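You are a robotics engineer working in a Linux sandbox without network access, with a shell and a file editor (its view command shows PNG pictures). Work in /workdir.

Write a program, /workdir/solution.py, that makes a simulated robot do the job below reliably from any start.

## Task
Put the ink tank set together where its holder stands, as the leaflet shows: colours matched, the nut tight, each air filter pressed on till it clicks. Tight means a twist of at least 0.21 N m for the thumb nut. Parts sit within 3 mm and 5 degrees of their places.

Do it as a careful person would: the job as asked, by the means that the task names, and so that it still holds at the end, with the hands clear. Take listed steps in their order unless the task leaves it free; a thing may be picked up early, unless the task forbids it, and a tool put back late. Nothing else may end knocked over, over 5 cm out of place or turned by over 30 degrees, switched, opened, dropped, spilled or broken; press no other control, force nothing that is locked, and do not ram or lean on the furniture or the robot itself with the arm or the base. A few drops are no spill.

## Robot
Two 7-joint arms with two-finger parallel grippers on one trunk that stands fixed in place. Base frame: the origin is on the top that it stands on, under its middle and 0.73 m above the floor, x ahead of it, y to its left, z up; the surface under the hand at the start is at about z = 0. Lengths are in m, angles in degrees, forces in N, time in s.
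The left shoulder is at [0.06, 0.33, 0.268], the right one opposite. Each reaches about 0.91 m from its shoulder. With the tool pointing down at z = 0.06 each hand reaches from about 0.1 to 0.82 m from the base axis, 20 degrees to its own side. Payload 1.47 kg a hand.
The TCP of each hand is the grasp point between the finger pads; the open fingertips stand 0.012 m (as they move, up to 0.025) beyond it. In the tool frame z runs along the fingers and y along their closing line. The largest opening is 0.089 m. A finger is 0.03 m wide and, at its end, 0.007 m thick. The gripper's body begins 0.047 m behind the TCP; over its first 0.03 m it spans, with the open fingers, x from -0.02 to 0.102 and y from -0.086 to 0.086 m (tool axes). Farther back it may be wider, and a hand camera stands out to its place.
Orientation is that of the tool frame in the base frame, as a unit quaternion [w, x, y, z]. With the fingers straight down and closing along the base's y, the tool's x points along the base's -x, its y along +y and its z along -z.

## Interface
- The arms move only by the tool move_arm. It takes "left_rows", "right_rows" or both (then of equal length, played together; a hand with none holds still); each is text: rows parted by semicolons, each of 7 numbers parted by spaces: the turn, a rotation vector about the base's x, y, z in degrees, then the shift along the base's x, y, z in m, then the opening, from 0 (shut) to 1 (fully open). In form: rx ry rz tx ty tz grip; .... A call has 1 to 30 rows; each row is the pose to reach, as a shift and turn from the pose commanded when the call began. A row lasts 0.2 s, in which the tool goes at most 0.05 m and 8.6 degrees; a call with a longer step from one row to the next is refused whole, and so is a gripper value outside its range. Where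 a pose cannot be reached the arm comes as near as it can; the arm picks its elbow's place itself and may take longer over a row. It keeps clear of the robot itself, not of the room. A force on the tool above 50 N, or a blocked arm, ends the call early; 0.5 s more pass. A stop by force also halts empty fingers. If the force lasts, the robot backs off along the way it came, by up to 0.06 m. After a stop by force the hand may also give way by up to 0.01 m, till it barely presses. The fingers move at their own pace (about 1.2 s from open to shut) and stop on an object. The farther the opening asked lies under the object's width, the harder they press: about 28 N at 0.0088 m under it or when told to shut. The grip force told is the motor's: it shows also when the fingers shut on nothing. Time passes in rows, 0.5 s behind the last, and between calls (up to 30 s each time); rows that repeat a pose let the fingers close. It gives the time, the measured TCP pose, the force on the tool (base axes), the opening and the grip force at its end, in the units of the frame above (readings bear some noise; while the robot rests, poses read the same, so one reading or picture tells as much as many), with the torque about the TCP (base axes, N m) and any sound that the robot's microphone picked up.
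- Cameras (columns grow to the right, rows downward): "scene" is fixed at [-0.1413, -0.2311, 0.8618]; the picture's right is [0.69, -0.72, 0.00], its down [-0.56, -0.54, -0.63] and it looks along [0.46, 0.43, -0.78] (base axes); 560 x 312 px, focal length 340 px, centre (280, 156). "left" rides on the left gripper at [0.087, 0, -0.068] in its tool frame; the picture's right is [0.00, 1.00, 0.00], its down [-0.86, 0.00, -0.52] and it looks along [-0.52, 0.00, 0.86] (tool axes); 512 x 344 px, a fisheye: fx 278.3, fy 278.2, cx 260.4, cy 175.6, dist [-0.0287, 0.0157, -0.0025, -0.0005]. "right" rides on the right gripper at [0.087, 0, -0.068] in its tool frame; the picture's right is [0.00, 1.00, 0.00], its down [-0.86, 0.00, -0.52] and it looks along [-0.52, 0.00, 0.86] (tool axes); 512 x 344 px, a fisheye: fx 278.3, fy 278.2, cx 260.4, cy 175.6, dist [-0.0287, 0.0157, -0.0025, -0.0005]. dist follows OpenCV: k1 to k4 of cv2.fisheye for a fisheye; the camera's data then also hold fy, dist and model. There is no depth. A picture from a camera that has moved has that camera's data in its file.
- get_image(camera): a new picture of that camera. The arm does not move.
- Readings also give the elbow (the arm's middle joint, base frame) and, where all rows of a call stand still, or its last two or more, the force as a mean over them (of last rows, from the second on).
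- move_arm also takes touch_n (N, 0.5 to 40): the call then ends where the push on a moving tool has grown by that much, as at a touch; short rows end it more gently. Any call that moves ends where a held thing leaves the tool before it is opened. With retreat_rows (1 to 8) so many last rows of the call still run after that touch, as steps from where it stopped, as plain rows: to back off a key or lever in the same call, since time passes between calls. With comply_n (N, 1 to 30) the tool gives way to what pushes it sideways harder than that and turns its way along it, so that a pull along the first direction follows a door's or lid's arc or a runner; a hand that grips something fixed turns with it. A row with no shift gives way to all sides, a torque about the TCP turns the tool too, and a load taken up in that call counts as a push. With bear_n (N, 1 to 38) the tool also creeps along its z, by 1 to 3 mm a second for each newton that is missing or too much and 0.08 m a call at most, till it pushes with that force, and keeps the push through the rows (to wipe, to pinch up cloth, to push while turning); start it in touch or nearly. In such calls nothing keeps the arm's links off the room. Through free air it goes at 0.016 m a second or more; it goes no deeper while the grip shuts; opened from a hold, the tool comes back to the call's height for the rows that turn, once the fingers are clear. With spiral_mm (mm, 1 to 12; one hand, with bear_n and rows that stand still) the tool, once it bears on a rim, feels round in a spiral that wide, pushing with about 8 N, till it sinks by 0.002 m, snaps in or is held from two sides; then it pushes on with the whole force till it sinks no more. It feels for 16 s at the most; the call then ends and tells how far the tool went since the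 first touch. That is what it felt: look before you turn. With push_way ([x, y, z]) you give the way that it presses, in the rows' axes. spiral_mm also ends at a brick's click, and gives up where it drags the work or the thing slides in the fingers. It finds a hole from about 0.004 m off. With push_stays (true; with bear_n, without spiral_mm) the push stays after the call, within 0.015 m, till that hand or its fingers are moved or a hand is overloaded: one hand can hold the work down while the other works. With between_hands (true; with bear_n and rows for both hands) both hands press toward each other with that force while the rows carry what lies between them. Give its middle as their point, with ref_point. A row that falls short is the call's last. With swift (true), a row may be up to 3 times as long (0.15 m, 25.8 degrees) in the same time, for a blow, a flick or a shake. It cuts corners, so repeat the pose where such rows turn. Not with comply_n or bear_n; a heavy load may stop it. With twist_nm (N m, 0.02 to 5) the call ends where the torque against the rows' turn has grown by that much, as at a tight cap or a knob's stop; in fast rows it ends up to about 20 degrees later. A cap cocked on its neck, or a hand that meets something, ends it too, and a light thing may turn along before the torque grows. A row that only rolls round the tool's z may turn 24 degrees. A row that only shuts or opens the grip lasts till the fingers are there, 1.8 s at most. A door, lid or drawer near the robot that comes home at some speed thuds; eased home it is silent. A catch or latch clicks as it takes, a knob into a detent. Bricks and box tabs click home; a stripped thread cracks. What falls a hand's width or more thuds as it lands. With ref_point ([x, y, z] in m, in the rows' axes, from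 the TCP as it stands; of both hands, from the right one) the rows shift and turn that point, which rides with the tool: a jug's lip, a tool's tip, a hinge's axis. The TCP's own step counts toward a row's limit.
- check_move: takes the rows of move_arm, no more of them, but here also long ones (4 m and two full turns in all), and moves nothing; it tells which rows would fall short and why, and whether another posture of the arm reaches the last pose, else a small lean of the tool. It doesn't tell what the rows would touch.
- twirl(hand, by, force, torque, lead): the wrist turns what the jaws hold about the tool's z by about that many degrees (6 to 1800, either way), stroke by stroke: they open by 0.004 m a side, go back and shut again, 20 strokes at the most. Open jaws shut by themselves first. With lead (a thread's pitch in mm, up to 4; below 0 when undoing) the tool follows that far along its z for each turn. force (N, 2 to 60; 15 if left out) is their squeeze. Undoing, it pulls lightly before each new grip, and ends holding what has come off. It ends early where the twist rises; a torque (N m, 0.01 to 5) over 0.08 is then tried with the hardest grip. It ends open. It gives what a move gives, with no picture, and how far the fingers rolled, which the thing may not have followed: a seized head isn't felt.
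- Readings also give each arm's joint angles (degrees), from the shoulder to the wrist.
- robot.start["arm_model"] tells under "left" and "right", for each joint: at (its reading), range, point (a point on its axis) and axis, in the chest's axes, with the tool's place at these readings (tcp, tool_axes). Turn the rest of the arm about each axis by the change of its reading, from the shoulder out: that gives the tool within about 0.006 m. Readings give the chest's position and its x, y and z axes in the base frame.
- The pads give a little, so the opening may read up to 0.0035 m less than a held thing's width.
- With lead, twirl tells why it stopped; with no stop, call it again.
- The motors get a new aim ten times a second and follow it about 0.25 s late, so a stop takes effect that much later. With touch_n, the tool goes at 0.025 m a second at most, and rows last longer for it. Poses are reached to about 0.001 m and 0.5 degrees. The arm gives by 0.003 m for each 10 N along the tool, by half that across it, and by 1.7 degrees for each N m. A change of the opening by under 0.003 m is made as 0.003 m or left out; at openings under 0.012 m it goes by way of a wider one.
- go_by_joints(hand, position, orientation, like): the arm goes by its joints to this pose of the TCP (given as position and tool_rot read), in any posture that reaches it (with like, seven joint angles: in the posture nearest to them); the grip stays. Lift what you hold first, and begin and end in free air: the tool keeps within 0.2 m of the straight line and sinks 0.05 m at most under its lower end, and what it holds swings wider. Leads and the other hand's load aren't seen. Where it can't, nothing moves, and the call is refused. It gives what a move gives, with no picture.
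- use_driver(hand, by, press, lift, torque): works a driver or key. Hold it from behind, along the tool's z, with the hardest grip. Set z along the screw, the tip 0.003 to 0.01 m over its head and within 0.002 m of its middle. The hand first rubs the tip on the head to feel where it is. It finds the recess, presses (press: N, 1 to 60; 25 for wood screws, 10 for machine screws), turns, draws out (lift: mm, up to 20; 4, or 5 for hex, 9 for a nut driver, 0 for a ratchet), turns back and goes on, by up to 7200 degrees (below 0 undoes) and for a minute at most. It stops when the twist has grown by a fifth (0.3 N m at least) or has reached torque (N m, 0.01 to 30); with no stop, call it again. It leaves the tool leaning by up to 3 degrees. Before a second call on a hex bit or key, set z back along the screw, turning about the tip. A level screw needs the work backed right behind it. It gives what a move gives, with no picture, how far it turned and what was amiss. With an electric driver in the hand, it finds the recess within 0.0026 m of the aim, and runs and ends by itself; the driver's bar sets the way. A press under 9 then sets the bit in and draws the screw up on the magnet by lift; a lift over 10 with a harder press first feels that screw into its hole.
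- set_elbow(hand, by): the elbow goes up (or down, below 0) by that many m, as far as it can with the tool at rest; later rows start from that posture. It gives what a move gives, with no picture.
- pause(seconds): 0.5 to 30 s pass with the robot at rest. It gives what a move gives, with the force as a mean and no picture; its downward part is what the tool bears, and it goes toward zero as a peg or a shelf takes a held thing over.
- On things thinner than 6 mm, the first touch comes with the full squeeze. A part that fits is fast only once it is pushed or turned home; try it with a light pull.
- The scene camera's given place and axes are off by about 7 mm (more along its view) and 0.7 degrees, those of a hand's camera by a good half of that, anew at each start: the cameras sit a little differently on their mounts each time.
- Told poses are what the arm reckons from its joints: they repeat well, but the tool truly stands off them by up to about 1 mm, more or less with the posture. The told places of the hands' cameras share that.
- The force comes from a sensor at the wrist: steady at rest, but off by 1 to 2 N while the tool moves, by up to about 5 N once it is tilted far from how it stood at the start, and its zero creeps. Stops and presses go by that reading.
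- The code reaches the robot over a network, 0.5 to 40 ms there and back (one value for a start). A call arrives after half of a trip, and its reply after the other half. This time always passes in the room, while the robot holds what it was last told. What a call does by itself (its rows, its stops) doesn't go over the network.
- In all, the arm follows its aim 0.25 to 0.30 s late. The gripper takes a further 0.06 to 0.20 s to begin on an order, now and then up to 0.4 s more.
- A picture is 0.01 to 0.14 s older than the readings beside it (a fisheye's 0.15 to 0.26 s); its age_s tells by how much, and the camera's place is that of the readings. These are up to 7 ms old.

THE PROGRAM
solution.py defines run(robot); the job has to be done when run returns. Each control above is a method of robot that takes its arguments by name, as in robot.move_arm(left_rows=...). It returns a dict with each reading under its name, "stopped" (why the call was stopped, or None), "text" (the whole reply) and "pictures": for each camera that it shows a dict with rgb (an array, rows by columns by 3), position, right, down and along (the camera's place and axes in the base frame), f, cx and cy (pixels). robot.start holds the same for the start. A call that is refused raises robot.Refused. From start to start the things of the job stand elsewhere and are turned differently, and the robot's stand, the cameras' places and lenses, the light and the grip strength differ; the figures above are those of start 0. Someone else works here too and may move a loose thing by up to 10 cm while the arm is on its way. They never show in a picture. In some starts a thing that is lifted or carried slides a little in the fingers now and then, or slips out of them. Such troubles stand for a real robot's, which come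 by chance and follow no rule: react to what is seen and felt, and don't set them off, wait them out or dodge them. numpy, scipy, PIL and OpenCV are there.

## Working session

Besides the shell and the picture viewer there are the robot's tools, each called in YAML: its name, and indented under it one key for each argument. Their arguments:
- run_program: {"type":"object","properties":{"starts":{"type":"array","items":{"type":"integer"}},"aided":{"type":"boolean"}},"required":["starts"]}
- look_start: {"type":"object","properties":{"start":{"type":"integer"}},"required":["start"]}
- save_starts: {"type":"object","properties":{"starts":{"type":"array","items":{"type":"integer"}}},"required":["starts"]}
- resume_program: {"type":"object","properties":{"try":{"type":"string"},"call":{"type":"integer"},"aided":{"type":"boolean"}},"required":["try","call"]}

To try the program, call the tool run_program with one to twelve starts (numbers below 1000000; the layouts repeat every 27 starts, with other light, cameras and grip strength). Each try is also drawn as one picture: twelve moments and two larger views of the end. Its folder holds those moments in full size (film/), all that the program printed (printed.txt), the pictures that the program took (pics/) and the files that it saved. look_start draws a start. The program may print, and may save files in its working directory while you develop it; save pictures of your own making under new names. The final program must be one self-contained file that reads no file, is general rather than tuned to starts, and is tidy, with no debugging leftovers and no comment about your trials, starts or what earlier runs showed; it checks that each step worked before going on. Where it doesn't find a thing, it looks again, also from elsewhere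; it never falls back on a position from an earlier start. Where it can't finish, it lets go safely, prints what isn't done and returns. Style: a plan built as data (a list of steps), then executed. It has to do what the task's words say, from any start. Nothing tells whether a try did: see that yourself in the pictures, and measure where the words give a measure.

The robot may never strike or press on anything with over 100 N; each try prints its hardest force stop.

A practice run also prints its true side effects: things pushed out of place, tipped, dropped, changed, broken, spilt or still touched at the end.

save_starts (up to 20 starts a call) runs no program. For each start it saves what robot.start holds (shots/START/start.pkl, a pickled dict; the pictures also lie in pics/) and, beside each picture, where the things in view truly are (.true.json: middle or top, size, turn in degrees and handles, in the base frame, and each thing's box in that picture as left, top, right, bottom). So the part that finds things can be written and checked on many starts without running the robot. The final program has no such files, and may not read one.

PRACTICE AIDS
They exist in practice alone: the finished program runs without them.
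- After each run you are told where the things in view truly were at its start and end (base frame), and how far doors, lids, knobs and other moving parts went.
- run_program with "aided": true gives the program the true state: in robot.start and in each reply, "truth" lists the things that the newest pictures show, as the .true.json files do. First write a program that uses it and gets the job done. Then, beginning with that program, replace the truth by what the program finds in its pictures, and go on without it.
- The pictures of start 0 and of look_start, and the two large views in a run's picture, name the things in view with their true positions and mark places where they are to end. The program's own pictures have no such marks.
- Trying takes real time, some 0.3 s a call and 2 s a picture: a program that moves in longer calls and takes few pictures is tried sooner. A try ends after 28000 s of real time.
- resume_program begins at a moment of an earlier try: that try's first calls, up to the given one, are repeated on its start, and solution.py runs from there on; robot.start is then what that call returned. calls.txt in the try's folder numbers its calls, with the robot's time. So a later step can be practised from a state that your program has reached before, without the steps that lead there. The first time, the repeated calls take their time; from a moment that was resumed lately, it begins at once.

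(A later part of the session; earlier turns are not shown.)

run_program:
  starts: [0,3,9]

```text
start 0: the program ran to its end; ended at 962 s after 579 calls; force stops 0; side effects: none; picture: runs/012_start0/film.png
truly, at the start (base frame, m): cyan ink tank middle [0.392, 0.107, 0.059], turned -162.0 degrees; magenta ink tank middle [0.319, 0.479, 0.059], turned 83.0 degrees; yellow ink tank middle [0.398, 0.495, 0.059], turned 32.0 degrees; black ink tank middle [0.305, 0.611, 0.017], turned 105.0 degrees; clamp bar middle [0.232, -0.065, 0.026], turned -90.0 degrees; cyan air filter middle [0.29, -0.129, 0.02], turned 146.0 degrees; magenta air filter middle [0.373, 0.196, 0.02], turned -94.0 degrees; yellow air filter middle [0.296, -0.035, 0.02], turned -148.0 degrees; black air filter middle [0.419, -0.152, 0.02], turned 17.0 degrees; thumb nut middle [0.305, 0.01, 0.023], turned -180.0 degrees; leaflet middle [0.635, 0.175, 0.133], turned -90.0 degrees; blue project board middle [0.355, 0.175, 0.011], turned -90.0 degrees; tank holder middle [0.262, 0.175, 0.064], turned -90.0 degrees
truly, at the end (base frame, m): cyan ink tank middle [0.271, 0.253, 0.067], turned -90.0 degrees; magenta ink tank middle [0.27, 0.211, 0.067], turned -91.0 degrees; yellow ink tank middle [0.27, 0.139, 0.067], turned -90.0 degrees; black ink tank middle [0.269, 0.097, 0.067], turned -90.0 degrees; clamp bar middle [0.26, 0.175, 0.102], turned 89.0 degrees; cyan air filter middle [0.26, 0.253, 0.12], turned -86.0 degrees; magenta air filter middle [0.26, 0.211, 0.12], turned 61.0 degrees; yellow air filter middle [0.26, 0.139, 0.12], turned 135.0 degrees; black air filter middle [0.259, 0.097, 0.12], turned 11.0 degrees; thumb nut middle [0.26, 0.175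, 0.121], turned -3.0 degrees; box of coloured card middle [-0.005, -0.63, 0.039], turned -180.0 degrees
find the holder and the parts: the holder doesn't look as it should
lay the clamp bar over the tanks: the clamp bar doesn't look seated
put the cyan filter on its tank: the cyan filter doesn't look seated
put the magenta filter on its tank: the magenta filter doesn't look seated
The set is put together.

start 3: the program ran to its end; ended at 1751 s after 1135 calls; force stops 0; side effects: none; picture: runs/012_start3/film.png
truly, at the start (base frame, m): cyan ink tank middle [0.424, 0.219, 0.059], turned -98.0 degrees; magenta ink tank middle [0.265, 0.497, 0.059], turned 1.0 degrees; yellow ink tank middle [0.393, 0.457, 0.059], turned 34.0 degrees; black ink tank middle [0.222, 0.378, 0.059], turned -78.0 degrees; clamp bar middle [0.232, -0.065, 0.026], turned -90.0 degrees; cyan air filter middle [0.29, -0.148, 0.02], turned -27.0 degrees; magenta air filter middle [0.381, -0.034, 0.02], turned 79.0 degrees; yellow air filter middle [0.142, -0.023, 0.011], turned -156.0 degrees; black air filter middle [0.436, -0.067, 0.02], turned 0.0 degrees; thumb nut middle [0.281, -0.079, 0.023], turned 51.0 degrees; leaflet middle [0.635, 0.175, 0.133], turned -90.0 degrees; blue project board middle [0.355, 0.175, 0.011], turned -90.0 degrees; tank holder middle [0.262, 0.175, 0.064], turned -90.0 degrees
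truly, at the end (base frame, m): cyan ink tank middle [0.271, 0.253, 0.067], turned -90.0 degrees; magenta ink tank middle [0.271, 0.211, 0.067], turned -90.0 degrees; yellow ink tank middle [0.271, 0.139, 0.067], turned -90.0 degrees; black ink tank middle [0.27, 0.097, 0.067], turned -90.0 degrees; clamp bar middle [0.261, 0.175, 0.102], turned -90.0 degrees; cyan air filter middle [0.261, 0.253, 0.12], turned 163.0 degrees; magenta air filter middle [0.261, 0.211, 0.12], turned -99.0 degrees; yellow air filter middle [0.262, 0.151, 0.12], turned 47.0 degrees; black air filter middle [0.436, -0.067, 0.02], turned 0.0 degrees; thumb nut middle [0.261, 0.176, 0.121], turned -62.0 degrees; box of coloured card middle [-0.005, -0.63, 0.039], turned 180.0 degrees
put the cyan tank into its pocket: the cyan tank slipped out of the fingers
lay the clamp bar over the tanks: the clamp bar doesn't look seated
put the cyan filter on its tank: the cyan filter doesn't look seated
put the cyan filter on its tank: the cyan filter slipped out of the fingers
put the yellow filter on its tank: the yellow filter doesn't look seated
put the yellow filter on its tank: the yellow filter isn't found
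put the yellow filter on its tank: the yellow filter isn't found
put the yellow filter on its tank: the yellow filter isn't found
put the yellow filter on its tank: the yellow filter isn't found
put the yellow filter on its tank: the yellow filter isn't found
put the yellow filter on its tank: the yellow filter isn't found
put the yellow filter on its tank: the yellow filter isn't found
put the yellow filter on its tank: the yellow filter isn't found
put the yellow filter on its tank: the yellow filter isn't found
Not done: put the yellow filter on its tank; press the yellow filter till it clicks; put the black filter on its tank; press the black filter till it clicks; check the finished set

start 9: the program ran to its end; ended at 835 s after 477 calls; force stops 0; side effects: none; picture: runs/012_start9/film.png
truly, at the start (base frame, m): cyan ink tank middle [0.386, 0.23, 0.059], turned -96.0 degrees; magenta ink tank middle [0.204, 0.517, 0.059], turned 4.0 degrees; yellow ink tank middle [0.357, 0.4, 0.059], turned 111.0 degrees; black ink tank middle [0.269, 0.475, 0.059], turned 1.0 degrees; clamp bar middle [0.232, -0.065, 0.026], turned -90.0 degrees; cyan air filter middle [0.28, -0.174, 0.02], turned -40.0 degrees; magenta air filter middle [0.394, 0.124, 0.02], turned -136.0 degrees; yellow air filter middle [0.175, -0.005, 0.011], turned 66.0 degrees; black air filter middle [0.459, -0.051, 0.02], turned -162.0 degrees; thumb nut middle [0.127, 0.108, 0.014], turned -103.0 degrees; leaflet middle [0.635, 0.175, 0.133], turned -90.0 degrees; blue project board middle [0.355, 0.175, 0.011], turned -90.0 degrees; tank holder middle [0.262, 0.175, 0.064], turned -90.0 degrees
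truly, at the end (base frame, m): cyan ink tank middle [0.27, 0.254, 0.067], turned -91.0 degrees; magenta ink tank middle [0.27, 0.211, 0.067], turned -91.0 degrees; yellow ink tank middle [0.269, 0.14, 0.067], turned -90.0 degrees; black ink tank middle [0.269, 0.097, 0.067], turned -91.0 degrees; clamp bar middle [0.259, 0.175, 0.102], turned -91.0 degrees; cyan air filter middle [0.26, 0.254, 0.12], turned 74.0 degrees; magenta air filter middle [0.26, 0.211, 0.12], turned -132.0 degrees; yellow air filter middle [0.259, 0.14, 0.12], turned 153.0 degrees; black air filter middle [0.259, 0.097, 0.12], turned -163.0 degrees; thumb nut middle [0.26, 0.175, 0.121], turned -144.0 degrees; box of coloured card middle [-0.005, -0.63, 0.039], turned -180.0 degrees
check the finished set: the clamp bar doesn't look seated
Not done: check the finished set
```

```bash
cd /workdir
cut -c1-210 runs/012_start0/log.txt | head -150
```

```text
   0     0 STEP find the holder and the parts
  31    43   board ('[362.4 182.6 0.0] tilt 0.0 yaw 0.0', '[170.9 369.8 9.0]')
  31    43   search holder pic 10 10 views: [267.7 183.4 9.0] tilt 0.0 yaw 0.2 q 0.73 sh 0.63
  43    60   calibrate [268.8 184.5 9.0] tilt 0.0 yaw 0.1 share 0.34 [-0.8 -1.2 -2.7 1.3 0.8 1.0]
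  43    60   calibrate [287.8 183.4 9.0] tilt 0.0 yaw -179.9 share 0.29 [0.0 -0.5 -1.5 0.1 1.1 1.0]
  43    60 TROUBLE the holder doesn't look as it should
  73   105   board ('[348.9 174.0 0.0] tilt 0.0 yaw 0.0', '[170.6 373.5 9.0]')
  73   105   search holder pic 24 10 views: [251.3 173.3 9.0] tilt 0.0 yaw -0.3 q 0.69 sh 0.41
  85   121   calibrate [260.6 175.9 9.0] tilt 0.0 yaw 0.1 share 0.87 [5.3 5.3 4.1 -1.3 4.6 2.1]
  85   121   calibrate [273.6 168.7 9.0] tilt 0.0 yaw -180.0 share 0.35 [-0.2 -0.1 -0.7 -0.3 1.4 1.4]
  85   121   inks (1, 2, 3, 4)
  85   121   board ('[356.6 177.0 0.0] tilt 0.0 yaw 0.0', '[169.8 370.0 9.0]')
  85   121   search clamp bar pic 28 14 views: [233.5 -64.1 20.8] tilt 0.3 yaw 0.2 q 0.99 sh 0.82 | [233.3 -37.9 21.0] tilt 0.0 yaw 0.2 q 0.66 sh 0.50
  85   121   search cyan tank pic 28 14 views: [392.9 108.1 9.0] tilt 0.0 yaw -71.5 q 0.80 sh 0.90
  85   121   search magenta tank pic 28 14 views: [318.8 480.3 9.0] tilt 0.0 yaw 173.2 q 0.96 sh 0.87
  85   121   search yellow tank pic 28 14 views: [397.7 496.5 9.0] tilt 0.0 yaw 122.2 q 0.85 sh 0.82
  85   121   search black tank pic 28 14 views: [289.2 565.1 16.6] tilt 90.0 yaw -17.5 q 0.91 sh 0.69
  85   121   search thumb nut pic 28 14 views: [306.2 11.0 9.0] tilt 0.0 yaw 1.7 q 0.72 sh 0.90
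  85   121   search cyan filter pic 28 14 views: [291.6 -127.9 9.0] tilt 0.0 yaw 1.7 q 0.59 sh 0.89
  85   121   search magenta filter pic 28 14 views: [373.7 197.0 9.0] tilt 0.0 yaw -1.3 q 0.89 sh 0.96
  85   121   search yellow filter pic 28 14 views: [297.3 -34.1 9.0] tilt 0.0 yaw -2.6 q 0.69 sh 0.77
  85   121   search black filter pic 28 14 views: [420.5 -150.6 9.0] tilt 0.0 yaw -2.9 q 0.45 sh 0.98 | [327.0 563.6 12.2] tilt 157.5 yaw 7.1 q 0.64 sh 0.42 | [326.9 563.5 12.1] tilt 156.4 yaw -2.8 q 0.65 sh 0.
  85   121 STEP put the cyan tank into its pocket
  94   156   search cyan tank pic 31 3 views: [392.9 108.4 9.0] tilt 0.0 yaw -71.2 q 0.72 sh 0.82
  94   156   move L merit 10.0 w 0.050 up None tool [392.9 108.4 83.6] tilt 180.0 yaw 18.8 held [0.0 0.0 74.6]
  96   161     . move_arm  [392.8 107.7 162.1] F [-0.3, -0.3, 0.0] op 0.062   
  98   162   watch pic 32 ['holder 0.69/258', 'thumb nut 0.93/24', 'magenta filter 0.88/67']
  98   162   refine pic 32 r 0.058 d [-0.2 -0.2 -0.0] rot [-0.   0.  -0.2] share 0.96
  99   162     . move_arm  [392.3 108.5 157.5] F [-0.2, -0.1, 0.0] op 0.062   
 100   167     . move_arm {'touch_n': 5.0} [393.4 108.8 83.2] F [0.0, 0.2, -0.1] op 0.062   
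 101   169     . move_arm  [393.2 108.7 83.3] F [0.0, -0.3, 0.2] op 0.0502   
 105   174   in hand pic 33 d [0.4 0.0 -0.8] rot 0.0 shares [0.44 0.57 0.54] 0.57
 105   174   refine pic 33 r 0.127 d [-0.1 0.0 0.0] rot [ 0.  0. -0.] share 0.68
 106   179     . move_arm {'touch_n': 5.0} [270.5 253.9 128.9] F [-0.1, 0.1, -1.4] op 0.0502   
 108   180   in hand pic 34 d [0.7 0.0 -0.6] rot 0.0 shares [0.58 0.62 0.64] 0.64
 108   180   refine pic 34 r 0.127 d [-0.1 0.1 0.3] rot [-0.  0.  0.] share 0.64
 109   181     . move_arm  [269.9 253.2 121.5] F [-0.6, 0.1, -1.4] op 0.0502   
 110   182     . move_arm  [270.0 253.3 121.6] F [-0.6, 0.4, -1.3] op 0.0502   
 111   185     . move_arm {'touch_n': 5.0} [270.9 253.6 91.2] F [-0.8, 0.2, 0.4] op 0.0502  the force on the tool changed by as much as was asked; the commanded p 
 111   185   lowered True off [0.3 -0.4 1.2] rest 0.0
 112   186     . move_arm  [271.0 253.6 91.1] F [-0.3, 0.2, 0.0] op 0.0624   
 113   187     . move_arm  [270.0 254.0 141.5] F [0.0, 0.0, -0.1] op 0.0624   
 115   188   refine pic 35 r 0.127 d [0.1 0.1 0.1] rot [-0.  0.  0.] share 0.79
 115   188   refine pic 35 r 0.058 d [0.5 -0.5 -1.2] rot [-0.3 -0.4  0.2] share 0.77
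 115   188 STEP put the magenta tank into its pocket
 125   199   search magenta tank pic 38 3 views: [318.7 480.3 9.0] tilt 0.0 yaw 172.9 q 0.94 sh 0.86
 125   199   move L merit 10.0 w 0.050 up None tool [318.7 480.3 83.6] tilt 180.0 yaw -97.1 held [0.0 0.0 74.6]
 127   202     . move_arm  [318.7 480.2 170.5] F [-0.6, -0.1, 0.0] op 0.0624   
 129   204   watch pic 39 ['yellow tank 0.80/99', 'black tank 0.61/135']
 129   204   refine pic 39 r 0.058 d [-0.4 -0.7 -0.0] rot [ 0.  -0.   0.1] share 0.92
 130   204     . move_arm  [318.0 479.4 165.2] F [-0.2, -0.1, 0.1] op 0.0624   
 131   209     . move_arm {'touch_n': 5.0} [318.4 479.8 83.6] F [-0.7, -0.3, 0.0] op 0.0624   
 132   211     . move_arm  [318.4 479.9 83.6] F [-0.1, 0.1, 0.2] op 0.0502   
 136   220   in hand pic 40 d [-0.1 0.0 -0.0] rot 0.0 shares [0.56 0.53 0.54] 0.56
 136   220   refine pic 40 r 0.127 d [0.2 -0.5 0.0] rot [ 0.   0.  -0.1] share 0.84
 137   225     . move_arm {'touch_n': 5.0} [270.7 211.5 129.6] F [-0.5, 0.1, -1.2] op 0.0502   
 139   226   in hand pic 41 d [-0.3 0.0 0.0] rot -0.0 shares [0.47 0.48 0.48] 0.49
 139   226   refine pic 41 r 0.127 d [0.3 -0.1 0.1] rot [-0.  0. -0.] share 0.72
 140   227     . move_arm  [270.4 211.9 124.1] F [-0.5, 0.3, -1.0] op 0.0502   
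 141   228     . move_arm  [270.5 211.8 124.3] F [-0.7, 0.2, -1.1] op 0.0502   
 142   231     . move_arm {'touch_n': 5.0} [270.4 211.6 91.7] F [-0.5, 0.4, 0.9] op 0.0502  the force on the tool changed by as much as was asked; the commanded p 
 142   231   lowered True off [0.1 -0.1 -0.3] rest 0.0
 143   232     . move_arm  [270.4 211.7 91.6] F [-0.2, 0.1, 0.2] op 0.0624   
 144   233     . move_arm  [270.4 211.8 141.7] F [-0.3, 0.4, 0.1] op 0.0624   
 146   234   refine pic 42 r 0.127 d [-0.2 0.2 -0.2] rot [ 0.   0.1 -0.1] share 0.84
 146   234   refine pic 42 r 0.058 d [0.7 1.2 0.4] rot [ 0.  -0.1 -0.2] share 0.71
 146   234 STEP put the yellow tank into its pocket
 156   246   search yellow tank pic 45 3 views: [397.9 496.2 9.0] tilt 0.0 yaw 122.1 q 0.88 sh 0.84
 156   246   move L merit 10.0 w 0.050 up None tool [397.9 496.2 83.6] tilt 180.0 yaw 32.1 held [-0.0 -0.0 74.6]
 158   250     . move_arm  [397.9 496.3 170.0] F [-0.1, 0.1, -0.2] op 0.0624   
 160   251   watch pic 46 ['black tank 0.72/180']
 160   251   refine pic 46 r 0.058 d [-0.5 -0.3 -0.0] rot [-0.   0.   0.4] share 0.87
 161   252     . move_arm  [396.8 495.5 165.0] F [-0.5, 0.1, 0.1] op 0.0624   
 162   256     . move_arm {'touch_n': 5.0} [397.6 496.0 83.9] F [-0.4, 0.0, 0.1] op 0.0624   
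 163   258     . move_arm  [397.6 496.2 84.1] F [-0.3, 0.5, 0.4] op 0.0502   
 167   264   in hand pic 47 d [-0.8 0.0 -0.0] rot 0.0 shares [0.69 0.69 0.69] 0.69
 167   264   refine pic 47 r 0.127 d [0.1 0.3 0.1] rot [-0.   0.   0.1] share 0.96
 168   269     . move_arm {'touch_n': 5.0} [271.1 139.6 130.2] F [-0.2, 0.5, -1.2] op 0.0502   
 170   270   in hand pic 48 d [0.2 0.0 -0.0] rot 0.0 shares [0.7 0.7 0.7] 0.70
 170   270   refine pic 48 r 0.127 d [-0.2 -0.2 0.1] rot [0. 0. 0.] share 0.87
 171   271     . move_arm  [270.7 138.3 125.0] F [0.0, 0.1, -1.3] op 0.0502   
 172   272     . move_arm  [270.6 138.4 124.6] F [0.1, 0.0, -1.4] op 0.0502   
 173   275     . move_arm {'touch_n': 5.0} [270.7 138.5 91.9] F [-0.2, 0.2, 0.2] op 0.0502  the force on the tool changed by as much as was asked; the commanded p 
 173   275   lowered True off [0.2 -0.6 -0.4] rest 0.0
 174   276     . move_arm  [270.7 138.5 91.9] F [-0.4, 0.0, 0.1] op 0.0624   
 175   277     . move_arm  [270.5 139.0 142.1] F [-0.3, -0.2, -0.2] op 0.0624   
 177   278   refine pic 49 r 0.127 d [-0.2 0.3 0.2] rot [0. 0. 0.] share 0.85
 177   278   refine pic 49 r 0.058 d [-0.2 -0.0 0.3] rot [ 0.2 -0.1  0.1] share 0.93
 177   278 STEP put the black tank into its pocket
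 187   290   search black tank pic 52 3 views: [289.1 565.1 16.6] tilt 90.0 yaw -17.4 q 0.90 sh 0.62
 187   290   move L merit 9.8 w 0.050 up [0. 0. 1.] tool [308.9 628.4 31.0] tilt 150.0 yaw 72.6 held [-50.2 0.0 45.6]
 189   297     . move_arm  [320.1 665.2 175.1] F [-1.6, 0.4, 0.2] op 0.0624   
 191   298   watch pic 53 []
 191   298   refine pic 53 r 0.058 d [0.0 0.2 -0.0] rot [ 0.  -0.  -0.2] share 0.72
 194   300   refine pic 54 r 0.058 d [-0.0 -0.9 -0.0] rot [ 0.  -0.   0.1] share 0.73
 195   301     . move_arm  [314.0 644.8 94.0] F [-1.8, 0.7, 0.3] op 0.0624   
 196   305     . move_arm {'touch_n': 5.0} [309.1 626.1 30.5] F [-1.6, 0.9, 0.4] op 0.0624   
 197   307     . move_arm  [308.6 626.9 30.3] F [-1.9, 0.7, 0.9] op 0.0502   
 200   310   in hand pic 55 d [-1.3 0.0 -0.0] rot -0.0 shares [0.28 0.31 0.28] 0.31
 200   310   route 2
 204   317   in hand pic 56 d [5.2 0.0 -1.7] rot -2.1 shares [0.32 0.32 0.34] 0.44
 204   317   watch pic 56 []
 205   324     . move_arm {'touch_n': 5.0} [437.0 475.7 79.5] F [2.8, -0.2, -2.8] op 0.0502   
 206   325     . move_arm {'touch_n': 5.0} [436.3 481.8 77.0] F [2.8, 0.0, -2.7] op 0.0502   
 207   326     . move_arm {'touch_n': 4.0} [435.7 482.3 74.2] F [1.5, -0.5, -1.0] op 0.0502  the force on the tool changed by as much as was asked; the commanded p 
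 208   328     . move_arm  [435.8 482.4 74.1] F [2.6, -0.3, -1.5] op 0.0624   
 209   329   put down [435.5 497.3 9.2] tilt 0.4 yaw -0.4
 218   339   search black tank pic 59 3 views: [436.0 498.9 9.0] tilt 0.0 yaw 1.1 q 0.58 sh 0.84
 218   339   move L merit 10.0 w 0.050 up None tool [436.0 498.9 83.6] tilt 180.0 yaw -88.9 held [-0.0 -0.0 74.6]
 220   342     . move_arm  [435.4 498.7 170.4] F [-0.3, 0.2, 0.0] op 0.0624   
 222   343   watch pic 60 []
 222   343   refine pic 60 r 0.058 d [-0.4 -0.1 -0.0] rot [ 0.  -0.  -0.3] share 0.77
 223   344     . move_arm  [436.0 498.7 165.6] F [-0.5, 0.0, 0.3] op 0.0624   
 224   348     . move_arm {'touch_n': 5.0} [435.4 498.9 83.6] F [-0.6, -0.1, 0.4] op 0.0624   
 225   350     . move_arm  [435.4 498.8 83.4] F [-0.2, 0.3, 0.4] op 0.0502   
 229   356   in hand pic 61 d [-0.6 0.0 0.0] rot -0.0 shares [0.8  0.78 0.77] 0.80
 229   356   refine pic 61 r 0.127 d [0.4 0.2 0.0] rot [0. 0. 0.] share 0.74
 230   362     . move_arm {'touch_n': 5.0} [270.7 98.3 129.3] F [-0.1, -0.1, -0.6] op 0.0502   
 232   362   in hand pic 62 d [-0.1 0.0 0.0] rot -0.0 shares [0.62 0.63 0.6 ] 0.63
 232   362   refine pic 62 r 0.127 d [-0.4 -0.4 0.1] rot [ 0.   0.  -0.1] share 0.67
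 233   364     . move_arm  [270.7 96.9 124.1] F [-0.5, 0.2, -1.0] op 0.0502   
 234   365     . move_arm  [270.7 97.1 124.8] F [-0.3, 0.0, -0.9] op 0.0502   
 235   367     . move_arm {'touch_n': 5.0} [270.3 97.9 91.3] F [-0.5, 0.3, 0.3] op 0.0502  the force on the tool changed by as much as was asked; the commanded p 
 235   367   lowered True off [0.4 0.3 -1.0] rest 0.0
 236   368     . move_arm  [270.3 97.9 91.3] F [-0.7, 0.1, -0.2] op 0.0624   
 237   370     . move_arm  [270.7 97.5 141.7] F [-0.4, 0.3, 0.1] op 0.0624   
 239   370   refine pic 63 r 0.127 d [0.2 0.1 0.1] rot [0. 0. 0.] share 0.74
 239   370   refine pic 63 r 0.058 d [-0.1 -1.0 0.1] rot [ 0.  -0.  -0.2] share 0.83
 239   370 STEP lay the clamp bar over the tanks
 249   382   search clamp bar pic 66 3 views: [233.3 -63.8 21.0] tilt 0.0 yaw 0.1 q 1.00 sh 0.90
 249   382   move L merit 10.0 w 0.028 up None tool [233.3 -63.8 47.8] tilt 180.0 yaw -89.9 held [0.0 0.0 26.8]
 251   387     . move_arm  [233.4 -63.7 170.6] F [-0.6, 0.2, 0.0] op 0.0403   
 253   388   watch pic 67 ['thumb nut 0.89/22', 'cyan filter 0.98/75', 'yellow filter 0.98/67', 'black filter 0.94/81']
 253   388   refine pic 67 r 0.098 d [0.1 -0.3 0.0] rot [ 0. -0.  0.] share 0.92
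 254   390     . move_arm  [233.2 -64.4 116.7] F [-0.2, 0.2, 0.0] op 0.0403   
 256   391   refine pic 68 r 0.098 d [-0.5 0.4 0.0] rot [ 0. -0. -0.] share 0.85
 257   392     . move_arm  [232.7 -63.8 112.4] F [-0.5, -0.3, 0.5] op 0.0403   
 258   396     . move_arm {'touch_n': 5.0} [232.6 -63.7 47.1] F [-0.3, 0.0, -0.1] op 0.0403   
 259   397     . move_arm  [232.7 -63.5 48.1] F [-0.4, 0.0, 0.1] op 0.0281   
 263   404   in hand pic 69 d [-3.3 0.0 3.5] rot -0.0 shares [0.2  0.42 0.35] 0.42
 263   404   refine pic 69 r 0.127 d [0.5 -0.1 -0.0] rot [ 0.   0.  -0.1] share 0.76
 264   406     . move_arm {'touch_n': 5.0} [261.2 178.9 158.8] F [-0.3, -0.3, -1.0] op 0.0281   
 266   407   in hand pic 70 d [3.3 0.0 -1.6] rot -0.0 shares [0.36 0.51 0.48] 0.52
 266   407   refine pic 70 r 0.127 d [-0.2 0.0 -0.1] rot [ 0.   0.  -0.1] share 0.69
 267   408     . move_arm  [261.0 176.1 152.1] F [-0.6, 0.1, -0.7] op 0.0281   
 268   409     . move_arm  [260.9 176.2 152.2] F [-0.5, 0.0, -0.8] op 0.0281   
 269   412     . move_arm {'touch_n': 5.0} [260.8 175.4 124.3] F [-0.4, -0.2, 0.9] op 0.0281  the force on the tool changed by as much as was asked; the commanded p 
 269   412   lowered True off [0.2 -0.6 -1.4] rest 0.0
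 270   413     . move_arm  [260.8 175.4 124.3] F [-0.4, -0.1, 0.4] op 0.0396   
 271   414     . move_arm  [260.6 176.1 174.4] F [-0.2, 0.4, -0.2] op 0.0396   
```

View /workdir/runs/012_start0/film.png

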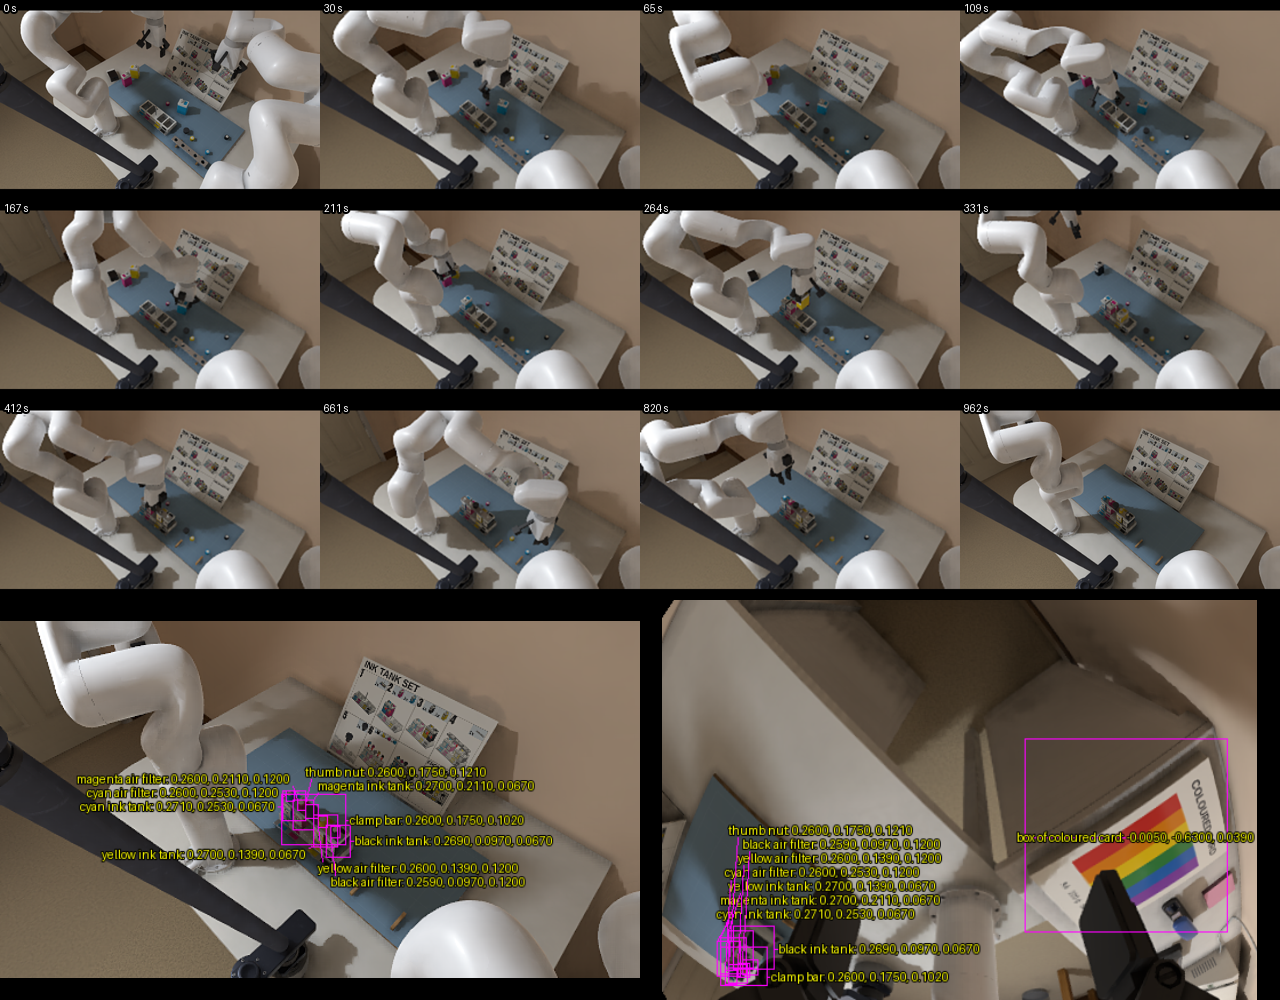

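```bash
cd /workdir; ls -la . dev; cat dev/mk.sh; wc -l dev/p[0-9]*.py dev/tail.py solution.py
```

```text
.:
total 124
drwxr-xr-x  7 agent agent  4096 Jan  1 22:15 .
drwxr-xr-x 22 root  root   4096 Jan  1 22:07 ..
drwxr-xr-x  2 agent agent  4096 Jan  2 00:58 dev
drwxr-xr-x  2 agent agent  4096 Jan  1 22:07 pics
drwxr-xr-x 26 agent agent  4096 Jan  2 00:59 runs
drwxr-xr-x 29 agent agent  4096 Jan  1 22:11 shots
-rw-r--r--  1 agent agent 91455 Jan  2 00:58 solution.py
drwxr-xr-x  3 agent agent  4096 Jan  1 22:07 start0

dev:
total 308
drwxr-xr-x 2 agent agent  4096 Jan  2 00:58 .
drwxr-xr-x 7 agent agent  4096 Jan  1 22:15 ..
-rw-r--r-- 1 agent agent  1880 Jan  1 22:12 base.py
-rw-r--r-- 1 agent agent  1254 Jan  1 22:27 colstat.py
-rw-r--r-- 1 agent agent 86583 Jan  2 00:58 core.py
-rw-r--r-- 1 agent agent  3696 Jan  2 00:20 devlib.py
-rw-r--r-- 1 agent agent  2137 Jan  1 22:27 dims.py
-rw-r--r-- 1 agent agent  1102 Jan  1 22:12 e1.py
-rw-r--r-- 1 agent agent  2592 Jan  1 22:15 e2.py
-rw-r--r-- 1 agent agent  1918 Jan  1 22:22 e3.py
-rw-r--r-- 1 agent agent  1633 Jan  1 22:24 e4.py
-rw-r--r-- 1 agent agent  2270 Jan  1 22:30 errs.pkl
-rw-r--r-- 1 agent agent  3607 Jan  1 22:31 errs2.pkl
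-rw-r--r-- 1 agent agent  3657 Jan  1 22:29 fitdims.py
-rw-r--r-- 1 agent agent  2627 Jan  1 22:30 fitdims2.py
-rw-r--r-- 1 agent agent    99 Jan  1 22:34 mk.sh
-rw-r--r-- 1 agent agent  1505 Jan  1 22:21 mv.py
-rw-r--r-- 1 agent agent  1900 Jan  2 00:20 p0_head.py
-rw-r--r-- 1 agent agent  4272 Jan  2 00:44 p1_kin.py
-rw-r--r-- 1 agent agent  5941 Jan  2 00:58 p2_shapes.py
-rw-r--r-- 1 agent agent  2517 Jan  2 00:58 p3_parts.py
-rw-r--r-- 1 agent agent 11734 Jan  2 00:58 p4_vision.py
-rw-r--r-- 1 agent agent 13277 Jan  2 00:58 p5_find.py
-rw-r--r-- 1 agent agent 15377 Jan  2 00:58 p6_plan.py
-rw-r--r-- 1 agent agent  1285 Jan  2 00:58 p7_things.py
-rw-r--r-- 1 agent agent  9085 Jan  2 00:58 p8_arm.py
-rw-r--r-- 1 agent agent 21195 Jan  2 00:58 p9_job.py
-rw-r--r-- 1 agent agent   979 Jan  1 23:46 show.py
-rw-r--r-- 1 agent agent   406 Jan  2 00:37 t_dbg.py
-rw-r--r-- 1 agent agent  2113 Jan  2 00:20 t_find.py
-rw-r--r-- 1 agent agent  3346 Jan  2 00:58 t_plan.py
-rw-r--r-- 1 agent agent  4872 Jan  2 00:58 tail.py
-rw-r--r-- 1 agent agent   195 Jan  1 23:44 tf.sh
-rw-r--r-- 1 agent agent   262 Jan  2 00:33 tp.sh
-rw-r--r-- 1 agent agent  7829 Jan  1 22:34 x1.py
-rw-r--r-- 1 agent agent  2960 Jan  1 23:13 x2.py
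-rw-r--r-- 1 agent agent  2901 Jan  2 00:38 x3.py
cd /workdir/dev; cat p[0-9]*.py > core.py
if [ -n "$1" ]; then cat core.py $1 > ../solution.py; fi
    74 dev/p0_head.py
    84 dev/p1_kin.py
   142 dev/p2_shapes.py
    53 dev/p3_parts.py
   237 dev/p4_vision.py
   264 dev/p5_find.py
   286 dev/p6_plan.py
    20 dev/p7_things.py
   220 dev/p8_arm.py
   465 dev/p9_job.py
    80 dev/tail.py
  1925 solution.py
  3850 total
```

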